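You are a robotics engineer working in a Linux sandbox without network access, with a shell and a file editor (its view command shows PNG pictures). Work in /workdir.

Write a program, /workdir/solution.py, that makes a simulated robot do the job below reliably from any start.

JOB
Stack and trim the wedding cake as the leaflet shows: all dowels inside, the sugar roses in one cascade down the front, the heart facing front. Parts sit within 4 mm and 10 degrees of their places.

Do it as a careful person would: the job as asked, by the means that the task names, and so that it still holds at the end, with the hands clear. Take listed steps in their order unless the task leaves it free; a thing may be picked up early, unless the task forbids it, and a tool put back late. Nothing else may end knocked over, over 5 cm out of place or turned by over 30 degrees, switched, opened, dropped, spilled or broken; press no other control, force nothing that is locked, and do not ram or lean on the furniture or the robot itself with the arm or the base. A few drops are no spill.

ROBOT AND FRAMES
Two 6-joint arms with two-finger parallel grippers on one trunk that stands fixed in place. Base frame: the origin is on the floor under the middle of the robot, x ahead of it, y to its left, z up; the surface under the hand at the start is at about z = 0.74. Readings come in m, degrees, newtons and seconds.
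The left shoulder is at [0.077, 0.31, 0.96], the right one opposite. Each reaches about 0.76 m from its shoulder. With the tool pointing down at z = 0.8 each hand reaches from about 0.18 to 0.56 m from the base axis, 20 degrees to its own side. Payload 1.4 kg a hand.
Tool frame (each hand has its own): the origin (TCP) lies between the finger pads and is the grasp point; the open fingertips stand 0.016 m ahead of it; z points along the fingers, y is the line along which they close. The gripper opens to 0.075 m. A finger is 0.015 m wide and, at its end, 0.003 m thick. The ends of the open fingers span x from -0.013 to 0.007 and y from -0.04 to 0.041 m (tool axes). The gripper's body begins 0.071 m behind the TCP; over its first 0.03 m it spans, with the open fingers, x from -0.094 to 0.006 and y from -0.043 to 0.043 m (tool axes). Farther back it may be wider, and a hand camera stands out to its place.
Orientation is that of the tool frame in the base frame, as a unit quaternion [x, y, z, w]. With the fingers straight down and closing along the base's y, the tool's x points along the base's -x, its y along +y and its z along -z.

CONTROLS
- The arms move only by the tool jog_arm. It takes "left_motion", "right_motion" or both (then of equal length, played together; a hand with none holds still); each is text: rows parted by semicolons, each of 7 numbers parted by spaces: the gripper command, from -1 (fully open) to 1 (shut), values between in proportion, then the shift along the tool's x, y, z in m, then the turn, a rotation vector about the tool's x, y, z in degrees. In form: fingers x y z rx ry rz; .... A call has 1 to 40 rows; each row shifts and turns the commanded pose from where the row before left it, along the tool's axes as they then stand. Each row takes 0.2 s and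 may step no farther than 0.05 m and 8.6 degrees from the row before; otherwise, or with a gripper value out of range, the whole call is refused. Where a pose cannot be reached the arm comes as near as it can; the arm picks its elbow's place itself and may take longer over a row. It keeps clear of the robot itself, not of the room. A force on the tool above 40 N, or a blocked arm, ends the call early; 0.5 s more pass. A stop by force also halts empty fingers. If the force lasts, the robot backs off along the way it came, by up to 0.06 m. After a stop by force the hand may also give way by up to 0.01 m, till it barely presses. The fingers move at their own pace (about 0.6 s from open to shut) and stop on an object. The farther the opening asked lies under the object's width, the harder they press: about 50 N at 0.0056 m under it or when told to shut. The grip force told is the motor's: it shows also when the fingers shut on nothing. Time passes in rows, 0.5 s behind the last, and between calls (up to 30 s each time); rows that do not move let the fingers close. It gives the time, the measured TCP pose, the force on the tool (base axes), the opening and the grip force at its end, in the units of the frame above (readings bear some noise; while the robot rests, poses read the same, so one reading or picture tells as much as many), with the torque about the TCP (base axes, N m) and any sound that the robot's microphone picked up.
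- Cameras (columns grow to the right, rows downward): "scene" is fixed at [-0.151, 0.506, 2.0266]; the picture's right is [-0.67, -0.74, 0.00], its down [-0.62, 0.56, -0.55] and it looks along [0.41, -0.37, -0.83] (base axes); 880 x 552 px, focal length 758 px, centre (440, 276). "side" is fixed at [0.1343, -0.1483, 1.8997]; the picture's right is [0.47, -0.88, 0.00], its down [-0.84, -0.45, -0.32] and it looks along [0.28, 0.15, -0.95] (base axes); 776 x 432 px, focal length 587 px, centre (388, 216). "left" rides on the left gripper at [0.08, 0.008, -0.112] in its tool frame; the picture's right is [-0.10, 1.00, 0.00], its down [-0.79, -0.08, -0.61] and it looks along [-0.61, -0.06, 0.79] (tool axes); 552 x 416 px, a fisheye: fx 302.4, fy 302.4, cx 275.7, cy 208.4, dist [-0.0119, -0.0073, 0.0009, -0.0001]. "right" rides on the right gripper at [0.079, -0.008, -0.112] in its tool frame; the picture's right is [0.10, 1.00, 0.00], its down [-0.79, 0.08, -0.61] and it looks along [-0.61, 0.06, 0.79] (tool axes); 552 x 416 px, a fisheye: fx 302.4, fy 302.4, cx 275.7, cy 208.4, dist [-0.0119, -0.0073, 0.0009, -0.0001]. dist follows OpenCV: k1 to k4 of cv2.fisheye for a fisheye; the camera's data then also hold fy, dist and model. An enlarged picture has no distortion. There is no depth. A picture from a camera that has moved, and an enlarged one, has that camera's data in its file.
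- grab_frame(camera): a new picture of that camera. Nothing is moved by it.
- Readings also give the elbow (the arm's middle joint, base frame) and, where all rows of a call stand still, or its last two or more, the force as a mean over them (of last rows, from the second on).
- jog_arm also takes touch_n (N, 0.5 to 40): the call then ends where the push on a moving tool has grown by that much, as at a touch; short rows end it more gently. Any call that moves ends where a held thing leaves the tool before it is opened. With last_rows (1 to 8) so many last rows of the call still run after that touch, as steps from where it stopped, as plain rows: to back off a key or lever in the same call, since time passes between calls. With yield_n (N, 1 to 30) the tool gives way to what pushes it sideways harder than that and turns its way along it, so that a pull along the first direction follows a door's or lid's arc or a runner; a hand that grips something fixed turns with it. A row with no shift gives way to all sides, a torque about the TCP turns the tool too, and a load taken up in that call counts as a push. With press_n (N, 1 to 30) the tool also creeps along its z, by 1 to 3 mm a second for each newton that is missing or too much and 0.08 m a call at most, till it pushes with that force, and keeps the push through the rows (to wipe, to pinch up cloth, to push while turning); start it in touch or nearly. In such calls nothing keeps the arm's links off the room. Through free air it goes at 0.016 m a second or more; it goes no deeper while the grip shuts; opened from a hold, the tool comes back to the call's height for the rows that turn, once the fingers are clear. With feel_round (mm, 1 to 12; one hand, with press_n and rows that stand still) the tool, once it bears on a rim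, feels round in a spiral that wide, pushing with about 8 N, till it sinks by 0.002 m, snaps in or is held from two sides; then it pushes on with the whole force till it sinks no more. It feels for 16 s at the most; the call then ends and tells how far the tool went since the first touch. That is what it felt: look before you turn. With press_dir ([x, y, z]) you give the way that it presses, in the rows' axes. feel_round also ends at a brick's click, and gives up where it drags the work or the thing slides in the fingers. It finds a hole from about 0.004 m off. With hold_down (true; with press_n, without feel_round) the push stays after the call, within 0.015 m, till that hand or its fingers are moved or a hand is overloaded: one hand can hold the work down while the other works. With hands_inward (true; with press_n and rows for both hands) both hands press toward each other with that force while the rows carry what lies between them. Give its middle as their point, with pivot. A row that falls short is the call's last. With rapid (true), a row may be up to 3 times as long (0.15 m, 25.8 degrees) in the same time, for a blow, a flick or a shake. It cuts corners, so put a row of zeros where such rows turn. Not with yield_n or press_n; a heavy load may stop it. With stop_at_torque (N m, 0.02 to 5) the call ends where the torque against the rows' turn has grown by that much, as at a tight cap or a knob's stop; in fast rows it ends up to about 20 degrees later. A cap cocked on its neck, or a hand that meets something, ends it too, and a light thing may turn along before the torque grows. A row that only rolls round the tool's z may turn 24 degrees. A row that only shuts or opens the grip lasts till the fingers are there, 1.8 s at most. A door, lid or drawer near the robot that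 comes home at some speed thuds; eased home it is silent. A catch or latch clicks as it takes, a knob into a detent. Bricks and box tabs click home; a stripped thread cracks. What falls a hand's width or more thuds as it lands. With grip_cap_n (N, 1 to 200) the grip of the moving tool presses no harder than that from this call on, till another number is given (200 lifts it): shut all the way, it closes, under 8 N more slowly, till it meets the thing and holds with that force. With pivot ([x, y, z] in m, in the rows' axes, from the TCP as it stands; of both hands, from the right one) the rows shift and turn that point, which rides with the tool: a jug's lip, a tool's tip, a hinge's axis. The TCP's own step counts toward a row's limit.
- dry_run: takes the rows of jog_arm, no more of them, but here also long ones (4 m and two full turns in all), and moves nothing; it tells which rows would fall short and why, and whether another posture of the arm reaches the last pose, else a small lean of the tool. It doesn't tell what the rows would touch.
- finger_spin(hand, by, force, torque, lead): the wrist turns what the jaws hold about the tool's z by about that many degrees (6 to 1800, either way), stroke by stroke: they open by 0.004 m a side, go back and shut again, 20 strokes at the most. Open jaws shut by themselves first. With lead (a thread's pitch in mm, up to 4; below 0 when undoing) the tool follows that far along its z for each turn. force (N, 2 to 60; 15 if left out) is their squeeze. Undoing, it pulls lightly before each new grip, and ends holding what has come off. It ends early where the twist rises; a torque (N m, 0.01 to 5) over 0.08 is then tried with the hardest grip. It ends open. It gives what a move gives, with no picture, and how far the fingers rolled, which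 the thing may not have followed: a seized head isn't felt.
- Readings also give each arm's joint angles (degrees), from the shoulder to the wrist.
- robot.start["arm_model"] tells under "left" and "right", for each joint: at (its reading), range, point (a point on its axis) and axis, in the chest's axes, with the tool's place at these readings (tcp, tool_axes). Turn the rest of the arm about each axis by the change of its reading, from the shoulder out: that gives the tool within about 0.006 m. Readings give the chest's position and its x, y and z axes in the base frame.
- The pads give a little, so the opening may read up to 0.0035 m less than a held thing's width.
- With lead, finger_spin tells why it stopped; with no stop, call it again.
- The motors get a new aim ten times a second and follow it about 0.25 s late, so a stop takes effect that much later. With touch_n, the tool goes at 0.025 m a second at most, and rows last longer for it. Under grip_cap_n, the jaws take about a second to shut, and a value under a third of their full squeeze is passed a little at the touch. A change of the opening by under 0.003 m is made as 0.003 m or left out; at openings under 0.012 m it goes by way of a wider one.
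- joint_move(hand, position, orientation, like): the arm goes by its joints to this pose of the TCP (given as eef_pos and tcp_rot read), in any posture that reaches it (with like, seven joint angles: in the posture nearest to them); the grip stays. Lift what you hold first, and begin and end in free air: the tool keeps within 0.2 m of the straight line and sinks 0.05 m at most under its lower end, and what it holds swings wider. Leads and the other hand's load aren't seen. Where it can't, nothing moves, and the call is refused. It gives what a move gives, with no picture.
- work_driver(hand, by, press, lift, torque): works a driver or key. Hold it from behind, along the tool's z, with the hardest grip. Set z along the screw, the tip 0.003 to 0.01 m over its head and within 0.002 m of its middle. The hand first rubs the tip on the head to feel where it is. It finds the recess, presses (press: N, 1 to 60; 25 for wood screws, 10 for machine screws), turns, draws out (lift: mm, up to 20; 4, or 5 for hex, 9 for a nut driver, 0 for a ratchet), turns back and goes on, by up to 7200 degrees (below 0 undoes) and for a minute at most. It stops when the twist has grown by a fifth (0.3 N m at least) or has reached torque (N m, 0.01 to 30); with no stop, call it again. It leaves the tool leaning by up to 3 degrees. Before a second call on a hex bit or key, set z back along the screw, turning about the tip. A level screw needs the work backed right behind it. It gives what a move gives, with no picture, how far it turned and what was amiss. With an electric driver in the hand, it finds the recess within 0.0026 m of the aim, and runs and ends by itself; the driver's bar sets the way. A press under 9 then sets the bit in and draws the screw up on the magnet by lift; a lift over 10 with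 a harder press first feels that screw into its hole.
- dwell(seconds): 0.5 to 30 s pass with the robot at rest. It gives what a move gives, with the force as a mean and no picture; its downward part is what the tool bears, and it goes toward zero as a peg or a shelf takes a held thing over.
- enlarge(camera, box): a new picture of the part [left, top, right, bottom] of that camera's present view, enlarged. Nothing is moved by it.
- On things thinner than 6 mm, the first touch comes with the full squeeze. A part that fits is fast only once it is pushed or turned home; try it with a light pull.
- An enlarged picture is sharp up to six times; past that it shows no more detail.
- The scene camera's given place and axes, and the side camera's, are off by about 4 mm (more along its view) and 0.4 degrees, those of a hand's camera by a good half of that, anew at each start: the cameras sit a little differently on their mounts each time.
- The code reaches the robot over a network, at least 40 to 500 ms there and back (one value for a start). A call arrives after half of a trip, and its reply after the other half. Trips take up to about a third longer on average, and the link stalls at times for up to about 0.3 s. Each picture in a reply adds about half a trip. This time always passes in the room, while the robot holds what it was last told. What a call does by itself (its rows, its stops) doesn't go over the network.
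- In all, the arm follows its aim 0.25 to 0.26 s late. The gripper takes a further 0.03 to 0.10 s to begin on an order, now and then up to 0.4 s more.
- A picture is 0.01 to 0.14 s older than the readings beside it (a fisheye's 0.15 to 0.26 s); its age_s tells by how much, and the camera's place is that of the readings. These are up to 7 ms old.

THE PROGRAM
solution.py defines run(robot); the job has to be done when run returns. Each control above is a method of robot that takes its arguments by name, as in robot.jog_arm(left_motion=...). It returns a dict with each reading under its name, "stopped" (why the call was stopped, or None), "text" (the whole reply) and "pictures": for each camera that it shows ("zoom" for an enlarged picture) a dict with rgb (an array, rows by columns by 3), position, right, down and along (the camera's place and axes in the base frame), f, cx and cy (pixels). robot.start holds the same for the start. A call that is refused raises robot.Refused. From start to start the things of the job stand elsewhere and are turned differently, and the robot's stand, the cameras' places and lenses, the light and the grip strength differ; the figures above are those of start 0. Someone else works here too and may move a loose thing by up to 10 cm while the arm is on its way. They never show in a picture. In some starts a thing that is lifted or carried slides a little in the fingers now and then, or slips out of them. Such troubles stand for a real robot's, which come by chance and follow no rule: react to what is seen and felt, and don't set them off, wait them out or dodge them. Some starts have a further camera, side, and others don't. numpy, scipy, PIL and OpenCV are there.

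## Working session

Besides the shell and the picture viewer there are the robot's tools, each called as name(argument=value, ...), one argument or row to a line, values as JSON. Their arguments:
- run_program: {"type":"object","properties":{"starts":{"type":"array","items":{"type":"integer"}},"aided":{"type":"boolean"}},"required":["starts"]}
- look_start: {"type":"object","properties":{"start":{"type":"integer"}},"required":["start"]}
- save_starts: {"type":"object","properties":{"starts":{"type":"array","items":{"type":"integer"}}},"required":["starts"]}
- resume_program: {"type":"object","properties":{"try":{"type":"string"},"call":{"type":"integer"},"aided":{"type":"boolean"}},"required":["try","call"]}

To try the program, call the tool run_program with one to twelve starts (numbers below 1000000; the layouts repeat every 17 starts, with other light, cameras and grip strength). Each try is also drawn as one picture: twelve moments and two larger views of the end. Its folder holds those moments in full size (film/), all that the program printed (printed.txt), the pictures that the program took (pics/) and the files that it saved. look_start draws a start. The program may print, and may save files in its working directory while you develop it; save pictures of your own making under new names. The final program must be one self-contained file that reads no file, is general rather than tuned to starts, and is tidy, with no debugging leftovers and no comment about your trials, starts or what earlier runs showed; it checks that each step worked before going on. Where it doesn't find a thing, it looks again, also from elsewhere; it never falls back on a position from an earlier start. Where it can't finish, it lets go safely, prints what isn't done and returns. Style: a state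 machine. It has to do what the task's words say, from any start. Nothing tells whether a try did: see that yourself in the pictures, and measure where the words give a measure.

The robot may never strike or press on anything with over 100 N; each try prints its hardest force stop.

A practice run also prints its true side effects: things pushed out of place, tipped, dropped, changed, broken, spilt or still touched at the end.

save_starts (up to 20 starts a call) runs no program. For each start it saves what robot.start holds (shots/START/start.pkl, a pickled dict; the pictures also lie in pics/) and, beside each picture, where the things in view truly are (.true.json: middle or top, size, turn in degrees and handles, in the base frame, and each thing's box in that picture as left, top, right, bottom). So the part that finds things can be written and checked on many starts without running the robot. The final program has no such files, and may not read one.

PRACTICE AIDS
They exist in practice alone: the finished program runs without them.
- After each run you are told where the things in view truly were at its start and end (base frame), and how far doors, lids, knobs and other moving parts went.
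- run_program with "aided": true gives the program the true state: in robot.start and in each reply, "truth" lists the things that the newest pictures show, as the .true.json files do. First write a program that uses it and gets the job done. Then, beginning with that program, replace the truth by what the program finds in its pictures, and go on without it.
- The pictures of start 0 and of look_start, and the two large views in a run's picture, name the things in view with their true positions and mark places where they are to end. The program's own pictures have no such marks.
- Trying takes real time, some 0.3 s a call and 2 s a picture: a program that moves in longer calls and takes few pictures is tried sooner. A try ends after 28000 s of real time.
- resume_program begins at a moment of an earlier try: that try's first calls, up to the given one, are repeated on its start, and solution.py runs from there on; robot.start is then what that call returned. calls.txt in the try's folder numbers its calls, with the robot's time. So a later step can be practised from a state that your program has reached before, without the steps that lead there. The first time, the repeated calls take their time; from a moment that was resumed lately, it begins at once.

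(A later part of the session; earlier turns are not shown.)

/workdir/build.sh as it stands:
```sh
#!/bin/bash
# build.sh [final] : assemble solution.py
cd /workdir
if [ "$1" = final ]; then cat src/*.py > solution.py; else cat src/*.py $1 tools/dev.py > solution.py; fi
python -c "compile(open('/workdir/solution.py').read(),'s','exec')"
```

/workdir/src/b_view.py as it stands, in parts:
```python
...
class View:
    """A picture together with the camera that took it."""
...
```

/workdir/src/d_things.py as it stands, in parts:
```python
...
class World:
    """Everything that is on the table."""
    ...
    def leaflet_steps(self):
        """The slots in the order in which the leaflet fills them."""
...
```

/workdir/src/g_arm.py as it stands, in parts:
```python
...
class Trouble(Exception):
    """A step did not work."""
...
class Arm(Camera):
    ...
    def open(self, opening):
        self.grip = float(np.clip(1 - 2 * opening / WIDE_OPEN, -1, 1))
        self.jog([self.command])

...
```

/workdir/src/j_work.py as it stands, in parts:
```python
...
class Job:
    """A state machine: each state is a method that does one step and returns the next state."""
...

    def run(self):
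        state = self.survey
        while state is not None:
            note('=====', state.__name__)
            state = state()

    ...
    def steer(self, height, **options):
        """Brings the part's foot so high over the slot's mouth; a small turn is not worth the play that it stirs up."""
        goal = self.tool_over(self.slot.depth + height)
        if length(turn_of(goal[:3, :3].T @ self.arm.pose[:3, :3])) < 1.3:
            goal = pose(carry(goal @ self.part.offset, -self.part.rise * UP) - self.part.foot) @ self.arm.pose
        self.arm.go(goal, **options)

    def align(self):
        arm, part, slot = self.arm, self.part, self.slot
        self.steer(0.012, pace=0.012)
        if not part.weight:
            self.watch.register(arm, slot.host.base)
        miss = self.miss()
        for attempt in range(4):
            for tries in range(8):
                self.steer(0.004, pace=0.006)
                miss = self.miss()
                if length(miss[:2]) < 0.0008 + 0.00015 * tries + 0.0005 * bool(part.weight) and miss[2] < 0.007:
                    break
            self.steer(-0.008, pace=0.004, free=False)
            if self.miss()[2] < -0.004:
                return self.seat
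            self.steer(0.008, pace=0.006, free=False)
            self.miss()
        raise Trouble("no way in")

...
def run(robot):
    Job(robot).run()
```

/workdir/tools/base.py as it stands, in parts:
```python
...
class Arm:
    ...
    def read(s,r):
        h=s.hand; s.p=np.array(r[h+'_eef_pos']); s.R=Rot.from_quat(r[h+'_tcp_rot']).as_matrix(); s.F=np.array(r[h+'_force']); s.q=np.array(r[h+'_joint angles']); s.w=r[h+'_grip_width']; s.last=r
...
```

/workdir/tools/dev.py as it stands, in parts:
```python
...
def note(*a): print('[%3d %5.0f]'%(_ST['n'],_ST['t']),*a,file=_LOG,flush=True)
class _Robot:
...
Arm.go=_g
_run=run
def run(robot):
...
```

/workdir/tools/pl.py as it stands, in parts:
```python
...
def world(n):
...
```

View /workdir/my/m1.png

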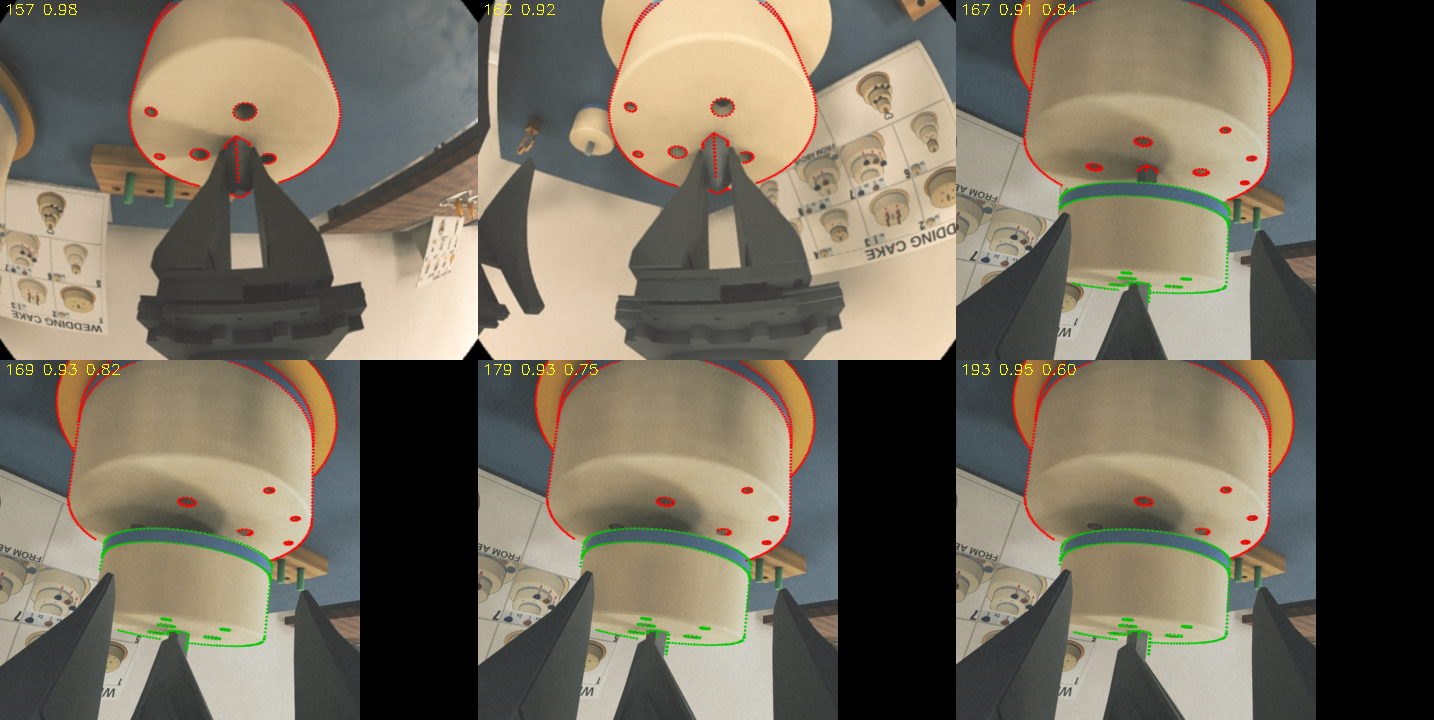

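```bash
cd /workdir; python - <<'E'
s=open('tools/dev.py').read()
s=s[:s.index('_run=run')]+'''import sys,types,glob
_M=types.ModuleType('sol'); sys.modules['sol']=_M
for _c in (View,Solid,Model,Thing,Slot,World,Camera,Arm,Watch,Job,Hold,Plan): _c.__module__='sol'; setattr(_M,_c.__name__,_c)
View.__getstate__=lambda s:{**s.__dict__,'colours':None,'hidden':None}
View.__copy__=lambda s:(lambda v:(v.__dict__.update(s.__dict__),v)[1])(View.__new__(View))
class _P(pickle.Pickler):
    def persistent_id(s,o): return 'robot' if isinstance(o,_Robot) else None
class _U(pickle.Unpickler):
    def persistent_load(s,i): return _ST['robot']
os.makedirs('ck',exist_ok=True)
def _state(name):
    f=getattr(Job,name)
    def g(job,*a):
        note('=====',name)
        with open('ck/%d.pkl'%_ST['n'],'wb') as o: _P(o).dump((name,job))
        return f(job,*a)
    g.__name__=name; setattr(Job,name,g)
for _n in 'survey choose approach grip set_down carry align enter seat release check press recover finish give_up put_back pick_up'.split():
    if hasattr(Job,_n): _state(_n)
def restore(path):
    name,job=_U(open(path,'rb')).load(); W=World(); _ST['n']=int(os.path.basename(path)[:-4])
    for old,new in zip(job.world.things,W.things):
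        for k,v in new.__dict__.items():
            if k not in('carrier','offset','parts','name','pinkness','squash') or not hasattr(old,k): setattr(old,k,v)
    steps=job.world.leaflet_steps()[-len(job.todo):] if job.todo else []
    for old,new in zip(job.todo,steps): old.__dict__.update(new.__dict__)
    return name,job
_run=run
def run(robot):
    t0=_time.process_time(); R=_ST['robot']=_Robot(robot)
    try:
        if robot.start.get('time',0)>1:
            name,job=restore(open('/workdir/resume.txt').read().strip()); open('offset.txt','w').write(str(_ST['n']))
            if 'experiment' in globals(): experiment(job,R)
            else: job.run(getattr(job,name))
        else: _run(R)
    finally:
        note('cpu %.0f'%(_time.process_time()-t0)); pickle.dump(_FITS,open('fits.pkl','wb')); pickle.dump(_MOVES,open('moves.pkl','wb'))
'''
open('tools/dev.py','w').write(s)
s=open('src/j_work.py').read()
s=s.replace('''    def run(self):
        state = self.survey
        while state is not None:
            note('=====', state.__name__)
''','''    def run(self, state):
        while state is not None:
''').replace("    Job(robot).run()","    job = Job(robot)\n    job.run(job.survey)")
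s=s.replace('''        self.steer(0.012, pace=0.012)
''','''        if part.weight: raise Trouble('dev stop')
        self.steer(0.012, pace=0.012)
''')
open('src/j_work.py','w').write(s)
E
./build.sh; python - <<'E'
import pickle,numpy as np
np.set_printoptions(precision=2,suppress=True,linewidth=220,formatter={'float':lambda x:'%6.2f'%x})
M=pickle.load(open('/workdir/runs/019_start6/moves.pkl','rb'))
for m in M[-60:-12]:
    name,n,q0,qg,qc,qr,held,free,stop,load,root=m
    if n>108 and n<170: print('%3d'%n,name[0],'F' if free else '-', 'want',qg-q0,'err',qr-qg,'lead',qc-qr)
E
```

```text
110 l F want [ 52.08   1.52  16.94 -19.99   0.67  -0.86] err [ -0.03   0.21   0.21  -0.17  -0.10  -0.05] lead [  0.29   0.50   0.15  -0.23   0.46  -0.48]
113 l F want [  0.82   4.14   1.22  -5.49  -0.33   0.99] err [ -0.17  -0.22  -0.04   0.13   0.18  -0.51] lead [  0.45   0.79   0.25  -0.41  -0.33   0.73]
115 l F want [  0.21   2.37   1.31  -3.59  -0.29   0.51] err [ -0.10  -0.29  -0.02   0.48   0.32  -0.39] lead [  0.50   1.01   0.26  -0.86  -0.60   0.97]
117 l F want [  0.05   1.20   0.36  -1.68  -0.20   0.34] err [  0.04   0.42  -0.18   0.36  -0.07   0.26] lead [  0.43   0.50   0.43  -1.07  -0.43   0.60]
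119 l F want [ -0.06  -0.38   0.22  -0.51   0.11  -0.19] err [ -0.00   0.21  -0.06  -0.35   0.00  -0.05] lead [ -0.15  -1.49   0.44  -0.62   0.36  -0.24]
121 l F want [ -0.06  -0.42  -0.01   0.57   0.04  -0.03] err [ -0.00  -0.40   0.44  -0.07   0.04  -0.13] lead [ -0.15  -1.03  -0.02   0.76   0.32  -0.10]
124 l - want [ -0.00  -3.44  -2.44   5.88   0.00  -0.00] err [ -0.03   0.15  -0.30   0.37   0.06  -0.09] lead [ -0.12  -1.30  -0.39   0.37   0.30  -0.07]
126 l F want [-46.58 -17.11   0.48  15.77  -4.74   6.05] err [  0.23  -0.02  -0.19  -0.01   0.07   0.34] lead [ -0.38   0.65   0.61  -0.71   0.29   0.33]
128 l F want [ -0.16   0.41   2.60  -3.01   0.11  -0.12] err [  0.02   0.08  -0.08   0.28   0.02  -0.02] lead [ -0.33   0.56   0.64  -0.99   0.29  -0.37]
131 l F want [ -0.02   0.31   1.16  -1.47   0.01  -0.02] err [ -0.28  -0.07   0.15  -0.07   0.14  -0.11] lead [ -0.05   0.66   0.46  -0.84   0.15  -0.26]
133 l F want [  0.27  -0.07  -0.02   0.10  -0.17   0.21] err [ -0.12  -0.08   0.22   0.12   0.00  -0.06] lead [  0.51  -1.06   0.24   0.62  -0.48   0.49]
135 l F want [  0.27   0.27  -0.92   0.66  -0.17   0.21] err [ -0.04   0.04  -0.13   0.15   0.09   0.10] lead [  0.51   0.60  -0.48   0.50  -0.57   0.37]
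137 l - want [  0.02   0.74   2.17  -2.91  -0.01   0.01] err [ -0.00  -0.21   0.03  -0.28  -0.10   0.05] lead [  0.50   0.81   0.47  -0.58  -0.44   0.32]
139 l - want [  0.08   3.63   0.07  -1.03  -0.01  -0.28] err [  0.04  -0.10   0.22  -0.70  -0.26  -0.00] lead [  0.46   0.71   0.28  -0.17  -0.18  -0.38]
142 l F want [ -0.00  -3.54  -9.66  13.20   0.00  -0.00] err [  0.28  -0.42   0.46  -0.31  -0.12   0.01] lead [  0.17  -0.67  -0.98   0.86  -0.05  -0.39]
145 l F want [ 21.90 -23.61  37.15   3.15  27.00 -49.36] err [ -0.31   0.61  -0.43  -0.03   0.15  -0.57] lead [  0.81   0.17   0.75  -0.71   0.15   0.19]
148 l F want [  4.41   4.28   5.59 -11.69  -3.94   3.00] err [  0.09   0.09   0.30  -0.47   0.05  -0.05] lead [  0.63   0.26   0.33  -0.25  -0.66   0.68]
150 l F want [  0.08   2.78   2.23  -5.19  -0.18   0.62] err [  0.14  -0.14   0.07   0.07  -0.30   0.18] lead [  0.51   0.43   0.35  -0.46  -0.35   0.49]
152 l F want [ -0.21   1.51   0.68  -2.10   0.40  -0.18] err [ -0.34   0.11  -0.23   0.40   0.10  -0.06] lead [  0.04   0.28   0.60  -0.84   0.20   0.03]
156 l - want [ -0.00  -5.07  -3.85   8.91   0.00  -0.00] err [  0.00   0.29  -0.53   0.90  -0.33   0.03] lead [  0.04  -2.20  -1.27  -0.97   0.40  -0.05]
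158 l F want [-26.14  37.80 -77.67  32.07 -21.94  41.24] err [  0.04   0.11  -0.14   0.51  -0.05  -0.11] lead [ -0.10  -2.78  -0.51  -2.49  -0.49   0.61]
160 r F want [ 69.97 -28.53  43.64 -51.46 -10.05  55.20] err [ -0.22   0.95   0.35  -0.22   0.19  -0.18] lead [  0.46   0.32  -0.01  -0.21  -0.49   0.43]
164 l F want [ -0.58  -0.15   1.37  -1.40   2.09   0.81] err [  0.07  -0.17   0.52  -0.33  -0.01   0.03] lead [ -0.16  -2.58  -1.07  -2.01   0.23   0.57]
166 l F want [ -0.14  -0.01   1.42  -1.42   0.07  -0.12] err [  0.06   0.00  -0.60   0.59  -0.03   0.05] lead [ -0.20  -2.58  -0.32  -2.70   0.26  -0.02]
168 l - want [ -0.08  -0.16   3.62  -3.46   0.04  -0.07] err [  0.03  -0.51  -0.24  -0.75  -0.11   0.07] lead [ -0.21  -2.12  -0.27  -1.77   0.37  -0.07]
```

run_program(
  starts=[6],
)

```text
start 6: the program crashed; ended at 163 s after 155 calls; force stops 0; side effects: tier middle is still touched; picture: runs/020_start6/film.png
truly, at the start (base frame, m): long dowel middle [0.549, 0.301, 0.786], turned -86.0 degrees; long dowel middle [0.552, 0.251, 0.786], turned -86.0 degrees; long dowel middle [0.556, 0.201, 0.786], turned -86.0 degrees; long dowel middle [0.559, 0.151, 0.786], turned -86.0 degrees; medium cake tier middle [0.324, 0.238, 0.786], turned -18.0 degrees; short dowel middle [0.501, 0.272, 0.777], turned -86.0 degrees; short dowel middle [0.504, 0.223, 0.777], turned -86.0 degrees; short dowel middle [0.507, 0.173, 0.777], turned -86.0 degrees; small cake tier middle [0.374, -0.364, 0.78], turned 82.0 degrees; blue sugar rose middle [0.532, -0.226, 0.775], turned -76.0 degrees; pink sugar rose middle [0.546, -0.285, 0.775], turned -76.0 degrees; blue sugar rose middle [0.56, -0.343, 0.775], turned -76.0 degrees; pink sugar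 rose middle [0.487, -0.268, 0.775], turned -76.0 degrees; blue sugar rose middle [0.501, -0.326, 0.775], turned -76.0 degrees; heart topper middle [0.251, -0.439, 0.78], turned 58.0 degrees; sugar flower block middle [0.52, -0.291, 0.754], turned -76.0 degrees
truly, at the end (base frame, m): long dowel middle [0.368, -0.017, 0.812], turned -137.0 degrees; long dowel middle [0.433, -0.083, 0.812], turned -124.0 degrees; long dowel middle [0.432, -0.017, 0.812], turned -108.0 degrees; long dowel middle [0.367, -0.083, 0.812], turned -121.0 degrees; medium cake tier middle [0.395, -0.053, 0.943], turned -89.0 degrees; short dowel middle [0.5, 0.272, 0.777], turned -86.0 degrees; short dowel middle [0.503, 0.223, 0.777], turned -86.0 degrees; short dowel middle [0.507, 0.173, 0.777], turned -86.0 degrees; small cake tier middle [0.374, -0.364, 0.78], turned 82.0 degrees; blue sugar rose middle [0.532, -0.226, 0.775], turned -76.0 degrees; pink sugar rose middle [0.546, -0.285, 0.775], turned -76.0 degrees; blue sugar rose middle [0.56, -0.343, 0.775], turned -76.0 degrees; pink sugar rose middle [0.487, -0.268, 0.775], turned -76.0 degrees; blue sugar rose middle [0.501, -0.326, 0.775], turned -76.0 degrees; heart topper middle [0.251, -0.439, 0.78], turned 58.0 degrees; large cake tier middle [0.4, -0.05, 0.81], turned -90.0 degrees
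Traceback (most recent call last):
  File "solution.py", line 1396, in run
    else: _run(R)
          ~~~~^^^
  File "solution.py", line 1315, in run
    job.run(job.survey)
    ~~~~~~~^^^^^^^^^^^^
  File "solution.py", line 1134, in run
    state = state()
  File "solution.py", line 1376, in g
    return f(job,*a)
  File "solution.py", line 1269, in align
    if part.weight: raise Trouble('dev stop')
                    ^^^^^^^^^^^^^^^^^^^^^^^^^
<run_path>.Trouble: dev stop
```

```bash
cd /workdir && ls && wc -l src/* tools/* && cat build.sh
```

```text
build.sh
my
pics
runs
shots
solution.py
src
src_old
start0
tools
    76 src/a_geom.py
    78 src/b_view.py
   104 src/c_model.py
   205 src/d_things.py
    90 src/e_fit.py
    64 src/f_find.py
   229 src/g_arm.py
   147 src/h_plan.py
   124 src/i_see.py
   198 src/j_work.py
    22 tools/a1.py
    15 tools/a2.py
    11 tools/a3.py
    12 tools/b1.py
    69 tools/base.py
    25 tools/c1.py
    12 tools/c2.py
    20 tools/c3.py
    21 tools/c4.py
    24 tools/c5.py
    22 tools/c6.py
    83 tools/dev.py
    28 tools/e1.py
    37 tools/e2.py
    37 tools/e3.py
    12 tools/e4.py
    17 tools/e5.py
    37 tools/g0.py
    15 tools/lay.py
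    17 tools/mont.py
    18 tools/ov.py
     4 tools/p1.py
    38 tools/pl.py
    11 tools/plot.py
    25 tools/s1.py
    27 tools/s2.py
    16 tools/t1.py
     6 tools/t2.py
    21 tools/t3.py
     6 tools/t4.py
    16 tools/t5.py
    27 tools/t6.py
    78 tools/v1.py
    53 tools/v2.py
    10 tools/zm.py
  2207 total
#!/bin/bash
# build.sh [final] : assemble solution.py
cd /workdir
if [ "$1" = final ]; then cat src/*.py > solution.py; else cat src/*.py $1 tools/dev.py > solution.py; fi
python -c "compile(open('/workdir/solution.py').read(),'s','exec')"
```

```bash
cd /workdir && cat src/a_geom.py src/b_view.py src/c_model.py src/d_things.py
```

```text
import copy
import itertools
from collections import namedtuple

import cv2
import numpy as np
from numpy.linalg import inv as inverse
from scipy.spatial import ConvexHull
from scipy.spatial.transform import Rotation

# ----------------------------------------------------------------------------------------------
# Geometry (metres and degrees; a pose is a 4 x 4 matrix)
# ----------------------------------------------------------------------------------------------
MM = 0.001
UP = np.array([0.0, 0.0, 1.0])


def pose(position=(0, 0, 0), axes=None):
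    matrix = np.eye(4)
    matrix[:3, 3] = position
    if axes is not None:
        matrix[:3, :3] = axes
    return matrix


def turned(vector):
    """The rotation matrix of a rotation vector in degrees."""
    return cv2.Rodrigues(np.radians(np.asarray(vector, float)))[0]


def turn_of(axes):
    """The rotation vector in degrees of a rotation matrix."""
    return np.degrees(Rotation.from_matrix(axes).as_rotvec())


def upright(position, yaw=0.0):
    return pose(position, turned(UP * yaw))


def raised(matrix, height):
    return pose(height * UP) @ matrix


def squashed(factor):
    """Scales along y."""
    return np.diag([1, factor, 1, 1.0])


def carry(matrix, points):
    return np.asarray(points, float) @ matrix[:3, :3].T + matrix[:3, 3]


def yaw_of(matrix):
    return np.degrees(np.arctan2(matrix[1, 0] - matrix[0, 1], matrix[0, 0] + matrix[1, 1]))


def tilt_of(matrix):
    return np.degrees(np.arccos(np.clip(matrix[2, 2], -1, 1)))


def wrap(angle, period=360):
    return (angle + period / 2) % period - period / 2


def polar(radius, angle, z=0.0):
    angle = np.radians(angle)
    return np.stack(np.broadcast_arrays(radius * np.cos(angle), radius * np.sin(angle), z), -1)


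def length(vector):
    return np.linalg.norm(vector, axis=-1)


def unit(vector):
    return vector / np.maximum(length(vector), 1e-12)[..., None]

# ----------------------------------------------------------------------------------------------
# Pictures
# ----------------------------------------------------------------------------------------------
def ramp(value, low, high):
    return np.clip((value - low) / (high - low), 0, 1)


class View:
    """A picture together with the camera that took it."""

    def __init__(self, picture):
        self.colours = cv2.GaussianBlur(np.asarray(picture["rgb"], np.float32), (0, 0), 0.8)
        self.size = np.array(self.colours.shape[1::-1])
        self.eye = np.array(picture["position"], float)
        u, _, v = np.linalg.svd(np.array([picture["right"], picture["down"], picture["along"]], float))
        self.axes = u @ v
        self.f = picture["f"]
        self.centre = np.array([picture["cx"], picture["cy"]]) - 0.5
        self.fisheye = picture["dist"] if picture.get("model") == "fisheye" else None
        self.hidden = np.zeros(self.colours.shape[:2], np.uint8)

    def move(self, matrix):
        self.eye, self.axes = carry(matrix, self.eye), self.axes @ matrix[:3, :3].T

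    def project(self, points):
        """Pixels of points given in the base frame."""
        local = (points - self.eye) @ self.axes.T
        if self.fisheye is None:
            return self.centre + self.f * local[..., :2] / np.maximum(local[..., 2:], 1e-3)
        aside = np.maximum(length(local[..., :2]), 1e-9)
        angle = np.arctan2(aside, local[..., 2])
        bent = angle * np.polyval([*self.fisheye[::-1], 1], np.minimum(angle, 1.4) ** 2)
        return self.centre + self.f * local[..., :2] * (bent / aside)[..., None]

    def behind(self, models, margin=0.002):
        """This view with the parts masked that the models cover."""
        masked = copy.copy(self)
        masked.hidden = self.hidden.copy()
        for solid in (solid for model in models for solid in model.solids):
            depth = (solid.middle - self.eye) @ self.axes[2]
            if depth > 0.02:
                rim = along_loop(solid.outline(self.eye), 0.004)[0]
                corners = [np.clip(self.project(rim), -8000, 8000).round().astype(np.int32)]
                cv2.fillPoly(masked.hidden, corners, 1)
                cv2.polylines(masked.hidden, corners, True, 1, int(2 * margin * self.f / depth) + 1)
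        return masked

    def shows(self, pixels):
        inside = np.all((pixels > 2) & (pixels < self.size - 3), -1)
        if self.fisheye is not None:
            inside &= length(pixels - self.centre) < 1.03 * self.f
        return inside & (self.sample(self.hidden, pixels)[..., 0] == 0)

    @staticmethod
    def sample(image, pixels):
        grid = pixels.astype(np.float32).reshape(pixels.shape[0], -1, 2)
        values = cv2.remap(image, grid, None, cv2.INTER_LINEAR, borderMode=cv2.BORDER_REPLICATE)
        return values.reshape(*pixels.shape[:-1], -1)

    def tones(self, pixels):
        """Brightness, redness and yellowness at the pixels, on a log scale."""
        red, green, blue = np.moveaxis(np.log(self.sample(self.colours, pixels) + 20), -1, 0)
        return (red + green + blue) / 3, red - green, (red + green) / 2 - blue

    def likeness(self, colour, points):
        """How well the picture has the named colour at the points, from 0 to 1."""
        bright, red, yellow = self.tones(self.project(points))
        if colour == "cream":
            return ramp(bright, 4.55, 4.8) * ramp(yellow, 0.0, 0.12) * ramp(red + yellow / 2, 0.46, 0.34)
        if colour == "wood":
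            return ramp(red + yellow, 0.08, 0.35) * ramp(bright, 5.45, 5.2)
        if colour == "gold":
            return ramp(yellow, 0.0, 0.2) * ramp(bright, 5.45, 5.2)
        if colour == "pink":
            return ramp(red + yellow, 0.0, 0.3)
        return ramp(red + yellow, 0.0, -0.15)


# ----------------------------------------------------------------------------------------------
# Shapes: convex solids, and lines drawn on them
# ----------------------------------------------------------------------------------------------
class Solid:
    """The convex hull of some points. Its outline counts as an edge with the given weight."""

    def __init__(self, points, weight=1.0, planes=None):
        self.points, self.weight = np.asarray(points, float).reshape(-1, 3), weight
        self.planes = np.unique(ConvexHull(self.points).equations.round(6), axis=0) if planes is None else planes
        self.middle = (self.points.min(0) + self.points.max(0)) / 2
        self.radius = length(self.points - self.middle).max()

    def moved(self, matrix, weight):
        return Solid(carry(matrix, self.points), self.weight * weight, self.planes @ inverse(matrix))

    def entry(self, eye, rays):
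        """How far along each unit ray the solid begins; infinite where the ray misses it."""
        distance = np.full(len(rays), np.inf)
        offset = self.middle - eye
        near = offset @ offset - (rays @ offset) ** 2 < self.radius ** 2
        if near.any():
            rate = rays[near] @ self.planes[:, :3].T
            rate[rate == 0] = 1e-12
            cross = -(self.planes[:, :3] @ eye + self.planes[:, 3]) / rate
            enters = np.where(rate < 0, cross, -np.inf).max(1)
            leaves = np.where(rate > 0, cross, np.inf).min(1)
            distance[near] = np.where((enters < leaves) & (enters > 0), enters, np.inf)
        return distance

    def outline(self, eye):
        """The corners of the silhouette as it is seen from the eye."""
        along = unit(self.middle - eye)
        across = unit(np.cross(along, [0.31, 0.53, 0.79]))
        local = (self.points - eye) @ np.array([across, np.cross(along, across), along]).T
        flat = 1000 * local[:, :2] / np.maximum(local[:, 2:], 1e-4)
        return self.points[cv2.convexHull(flat.astype(np.float32), returnPoints=False)[:, 0]]


def lathe(profile, at=(0, 0, 0), sides=24):
    """The points of a round body; the profile lists (radius, height) in millimetres."""
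    angles = np.arange(sides) * 360 / sides
    grown = MM / np.cos(np.pi / sides) ** 0.7
    return np.concatenate([polar(radius * grown, angles, z * MM) for radius, z in profile]) + at


def boxed(profile):
    """The points of a body with corners; the profile lists (depth, width, height) in millimetres."""
    return MM * np.array([[sx * depth / 2, sy * width / 2, z] for depth, width, z in profile
                          for sx, sy in ((-1, -1), (-1, 1), (1, 1), (1, -1))])


def along_loop(corners, spacing, least=12):
    """Evenly spaced points on a closed line, and the line's direction at them."""
    closed = np.vstack([corners, corners[:1]])
    way = np.concatenate([[0], np.cumsum(length(np.diff(closed, axis=0)))])
    count = max(least, int(way[-1] / spacing))
    steps = (np.arange(count) + 0.5) * way[-1] / count
    piece = np.searchsorted(way, steps) - 1
    direction = unit(closed[piece + 1] - closed[piece])
    return closed[piece] + direction * (steps - way[piece])[:, None], direction


class Model:
    """Solids, and closed lines drawn on them (the rims of holes, the edges of faces)."""

    def __init__(self, solids=(), lines=()):
        self.solids, self.lines = list(solids), list(lines)

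    def __add__(self, other):
        return Model(self.solids + other.solids, self.lines + other.lines)

    def moved(self, matrix, weight=1.0):
        return Model([solid.moved(matrix, weight) for solid in self.solids],
                     [(carry(matrix, line), own * weight) for line, own in self.lines])

    def bulk(self):
        """The radius of a ball around its first solid that holds it all."""
        return max(length(solid.points - self.solids[0].middle).max() for solid in self.solids)

    def clearance(self, points, far=0.1):
        """The distance of each point from the solids, rather too small than too great, and at most far."""
        distance = np.full(points.shape[:-1], far)
        for solid in self.solids:
            around = length(points - solid.middle) - solid.radius
            near = around < distance
            if near.any():
                faces = (points[near] @ solid.planes[:, :3].T + solid.planes[:, 3]).max(1)
                distance[near] = np.minimum(distance[near], np.maximum(faces, around[near]))
        return distance

    def edges(self, eye, spacing):
        """Points on the edges that the eye sees, the edges' direction there, and their weights."""
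        loops = [(solid.outline(eye), solid.weight, index) for index, solid in enumerate(self.solids) if solid.weight]
        loops += [(line, weight, -1) for line, weight in self.lines if weight]
        pieces = [along_loop(line, spacing) for line, _, _ in loops]
        points, directions = (np.concatenate(column) for column in zip(*pieces))
        weights, owners = np.repeat([loop[1:] for loop in loops], [len(piece[0]) for piece in pieces], axis=0).T
        rays, distance = unit(points - eye), length(points - eye)
        seen = np.ones(len(points), bool)
        for index, solid in enumerate(self.solids):
            seen &= (owners == index) | (solid.entry(eye, rays) > distance - 0.0006)
        return points[seen], directions[seen], weights[seen]


# ----------------------------------------------------------------------------------------------
# The things of the job (sizes in millimetres)
# ----------------------------------------------------------------------------------------------
TABLE = 0.74

# How a part is held: the TCP's height over its origin and distance short of its axis; the headings (from its
# own yaw) and the lean of the hand that suit it; the opening to approach with; the opening and force of the grip.
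Hold = namedtuple("Hold", "height short headings lean opening width force")
ANY_HEADING = np.arange(-180, 180, 10)


class Thing:
    """A shape and its believed place: an offset from its carrier (a thing or a hand), or from the base frame."""

    def __init__(self, name, model, rise=0.0, colour=None, footprint=None, period=360, holes=()):
        self.name, self.model = name, model
        self.rise = rise * MM          # height of its origin above its foot
        self.colour = colour
        self.footprint = footprint     # lower and upper rim of its main body
        self.period = period           # the turn after which it looks the same
        self.holes = list(holes)
        self.sure = 0.68               # the share of its edges that a picture must confirm
        self.hold, self.weight, self.squash = None, 0.0, 1.0
        self.carrier, self.offset, self.parts = None, None, []

    @property
    def pose(self):
        return self.offset if self.carrier is None else self.carrier.pose @ self.offset

    @property
    def place(self):
        return self.pose[:3, 3]

    def put(self, offset, carrier=None):
        if self.carrier is not None:
            self.carrier.parts.remove(self)
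        if carrier is not None:
            carrier.parts.append(self)
        self.carrier, self.offset = carrier, offset
        return self

    @property
    def base(self):
        """The thing on the table that carries it."""
        return self.carrier.base if isinstance(self.carrier, Thing) else self

    @property
    def foot(self):
        return carry(self.pose, -self.rise * UP)

    @property
    def height(self):
        return max(solid.points[:, 2].max() for solid in self.model.solids) + self.rise

    def whole(self, weight=1.0):
        """Its model together with everything that it carries, whose edges get the given weight."""
        return sum((part.whole().moved(part.offset, weight) for part in self.parts), self.model)

    def placed(self):
        return self.whole().moved(self.pose)


def rims(holes, diameter, weight):
    return [(lathe([(diameter / 2, 0)], hole), weight) for hole in holes]


def make_tier(name, radius, height, peg, dowel_holes=(), rose_holes=()):
    """The origin is the middle of the top face; at yaw 0 the tier stands as the leaflet shows it."""
    rounded = [(radius - 2.8 + 2.8 * np.cos(a), 2.8 * np.sin(a) - 2.8) for a in np.radians([0, 45, 90])]
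    solids = [Solid(lathe([(radius, 10 - height), *rounded], sides=48)),
              Solid(lathe([(radius + 0.3, -height), (radius + 0.3, 10 - height)], sides=48), 0.3),
              Solid(boxed([(12, 12, 0), (12, 12, peg - 3), (8, 8, peg)]))]
    creases = [(boxed([(12, 12, 0), (12, 12, peg - 3)])[[corner, corner + 4]], 0.4) for corner in range(4)]
    footprint = lathe([(radius, 15 - height)]), lathe([(radius, 0)])
    holes = [*dowel_holes, *rose_holes]
    tier = Thing(name, Model(solids, creases + rims(dowel_holes, 13, 2) + rims(rose_holes, 6.5, 2)), height, "cream",
                 footprint, 360 if holes else 90, holes)
    tier.peg, tier.dowel_holes, tier.rose_holes = peg * MM, list(dowel_holes), list(rose_holes)
    tier.hold = Hold((peg - 11.5) * MM, 0, (-135, -45, 45, 135), 30, 0.034, 0.014, 8.2)
    tier.weight = 1.65e-5 * radius ** 2 * height
    return tier


def make_large_tier():
    tier = make_tier("large tier", 100, 80, 30, polar(46 * MM, [-45, 45, -135, 135]), polar(88 * MM, [124, 154, 184]))
    tier.model += Model([Solid(lathe([(118, -80), (118, -81)], sides=48), 0.5), Solid(lathe([(90, -81), (90, -110)]), 0)])
    tier.rise = 110 * MM
    return tier


def make_dowel(name, size):
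    """The origin is the lower tip."""
    dowel = Thing(name, Model([Solid(lathe([(4.5, 0), (6, 2.1), (6, size - 2.1), (4.5, size)]))]), period=10)
    dowel.stem = size * MM
    dowel.hold = Hold((size - 8) * MM, 0, ANY_HEADING, 35, 0.032, 0.011, 25)
    return dowel


def make_rose():
    """The origin is the tip of the stem."""
    rose = Thing("rose", Model([Solid(lathe([(1.75, 0), (2.75, 1.5), (2.75, 30)], sides=16)),
                                Solid(lathe([(11, 28), (13.5, 37), (7, 42)]), 0.3)]), period=10)
    rose.stem, rose.pinkness = 28 * MM, 0.0
    rose.hold = Hold(47 * MM, 6 * MM, ANY_HEADING, 40, 0.044, 0.029, 10)
    return rose


def make_holder(name, depth, width, diameter, sunk, slots):
    """A wooden block whose origin is the middle of its top face; slots lists (x, y, part)."""
    body = boxed([(depth, width, -28), (depth, width, 0)])
    holes = [MM * np.array([x, y, 0.0]) for x, y, _ in slots]
    holder = Thing(name, Model([Solid(body)], [(body[4:], 0.5)] + rims(holes, diameter, 0.7)), 28, "wood", (body[:4], body[4:]))
    for hole, (_, _, part) in zip(holes, slots):
        part.put(pose(hole - sunk * MM * UP), holder)
    return holder


def make_heart():
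    """The origin is the middle of its foot; at yaw 0 it faces front."""
    foot = boxed([(22, 22, 0), (22, 22, 30)])
    bead = lathe([(2.6 * np.cos(a), 2.6 * np.sin(a)) for a in np.radians([-70, -35, 0, 35, 70])], sides=8)
    bends = MM * np.array([(0, 0, 31.6), (0, 24.3, 55), (0, 27.6, 66), (0, 21.8, 74.4), (0, 13, 77.8), (0, 4, 73.9), (0, 0, 66.3)])
    wire = [Solid(np.vstack([bead + a * [1, side, 1], bead + b * [1, side, 1]]), 0.4)
            for side in (-1, 1) for a, b in zip(bends, bends[1:])]
    heart = Thing("heart", Model([Solid(foot), *wire], [(foot[4:], 0.5)]), 0, "gold", (foot[:4] + 0.004 * UP, foot[4:] - 0.004 * UP), 180)
    heart.sure = 0.53
    heart.hold = Hold(29 * MM, 4 * MM, (-90, 90), 40, 0.044, 0.021, 15)
    return heart


def make_leaflet():
    """The origin is the middle of its lower front edge."""
    sheet = MM * np.array([(x + thick, y, z) for x, z in ((0, 0), (152, 261)) for y in (-212.5, 212.5) for thick in (0, 2)])
    return Thing("leaflet", Model([Solid(sheet), Solid(np.vstack([sheet * [1, 0.97, 0.97] + [0.003, 0, 0], sheet * [1.2, 0.97, 0]]), 0)]))


class Slot:
    """A place for a part of some kind: its seat on the host that takes it, and how far it slides to get there."""

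    def __init__(self, kind, host, seat, depth=0.0, let_go=0.0):
        self.kind, self.host, self.seat, self.depth = kind, host, seat, depth
        self.let_go = let_go    # the height over the seat at which the fingers open

    def __str__(self):
        return f"{self.kind} on the {self.host.name}"

    @property
    def pose(self):
        return self.seat if self.host is None else self.host.pose @ self.seat


def hole_for(kind, part, tier, hole, guided):
    return Slot(kind, tier, pose(hole - part.stem * UP), part.stem, part.stem - guided)


def peg_for(part, tier):
    return Slot(part.name, tier, pose(part.rise * UP), tier.peg)


class World:
    """Everything that is on the table."""

    def __init__(self):
        self.large = make_large_tier()
        self.medium = make_tier("medium tier", 70, 62, 30, polar(29 * MM, [0, -120, 120]), polar(58 * MM, [186, 230]))
        self.small = make_tier("small tier", 42.5, 56, 24)
        self.long_dowels = [make_dowel("long dowel", 76) for _ in range(4)]
        self.short_dowels = [make_dowel("short dowel", 58) for _ in range(3)]
        self.roses = [make_rose() for _ in range(5)]
        self.rack = make_holder("dowel rack", 90, 200, 13.6, 20,
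                                [(25, y, dowel) for y, dowel in zip((-75, -25, 25, 75), self.long_dowels)]
                                + [(-25, y, dowel) for y, dowel in zip((-50, 0, 50), self.short_dowels)])
        self.block = make_holder("flower block", 95, 170, 7.6, 16,
                                 [(*at, rose) for at, rose in zip(((27, -60), (27, 0), (27, 60), (-27, -30), (-27, 30)), self.roses)])
        self.heart, self.leaflet = make_heart(), make_leaflet()
        self.things = [self.large, self.leaflet, self.medium, self.small, self.rack, self.block, self.heart,
                       *self.long_dowels, *self.short_dowels, *self.roses]

    def leaflet_steps(self):
        """The slots in the order in which the leaflet fills them."""
        large, medium = self.large, self.medium
        roses = [(tier, hole) for tier in (large, medium) for hole in tier.rose_holes]
        return [*(hole_for("long dowel", self.long_dowels[0], large, hole, 0.03) for hole in large.dowel_holes),
                peg_for(medium, large),
                *(hole_for("short dowel", self.short_dowels[0], medium, hole, 0.026) for hole in medium.dowel_holes),
                peg_for(self.small, medium),
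                *(hole_for(colour + " rose", self.roses[0], tier, hole, 0.018)
                  for colour, (tier, hole) in zip(("blue", "pink", "blue", "pink", "blue"), roses)),
                peg_for(self.heart, self.small)]

    def spare(self, kind):
        """The parts of a kind that are not yet on the cake."""
        return [thing for thing in self.things if thing.name == kind and thing.base is not self.large]

    def standing(self, but=None):
        """The things that are known to stand on the table itself."""
        return [thing for thing in self.things if thing.carrier is None and thing.offset is not None and thing is not but]

    def obstacles(self, but=None):
        def shape(thing):
            parts = (shape(part) for part in thing.parts if part is not but)
            return sum(parts, thing.model.moved(thing.pose))
        return sum((shape(thing) for thing in self.standing(but)), Model())
```

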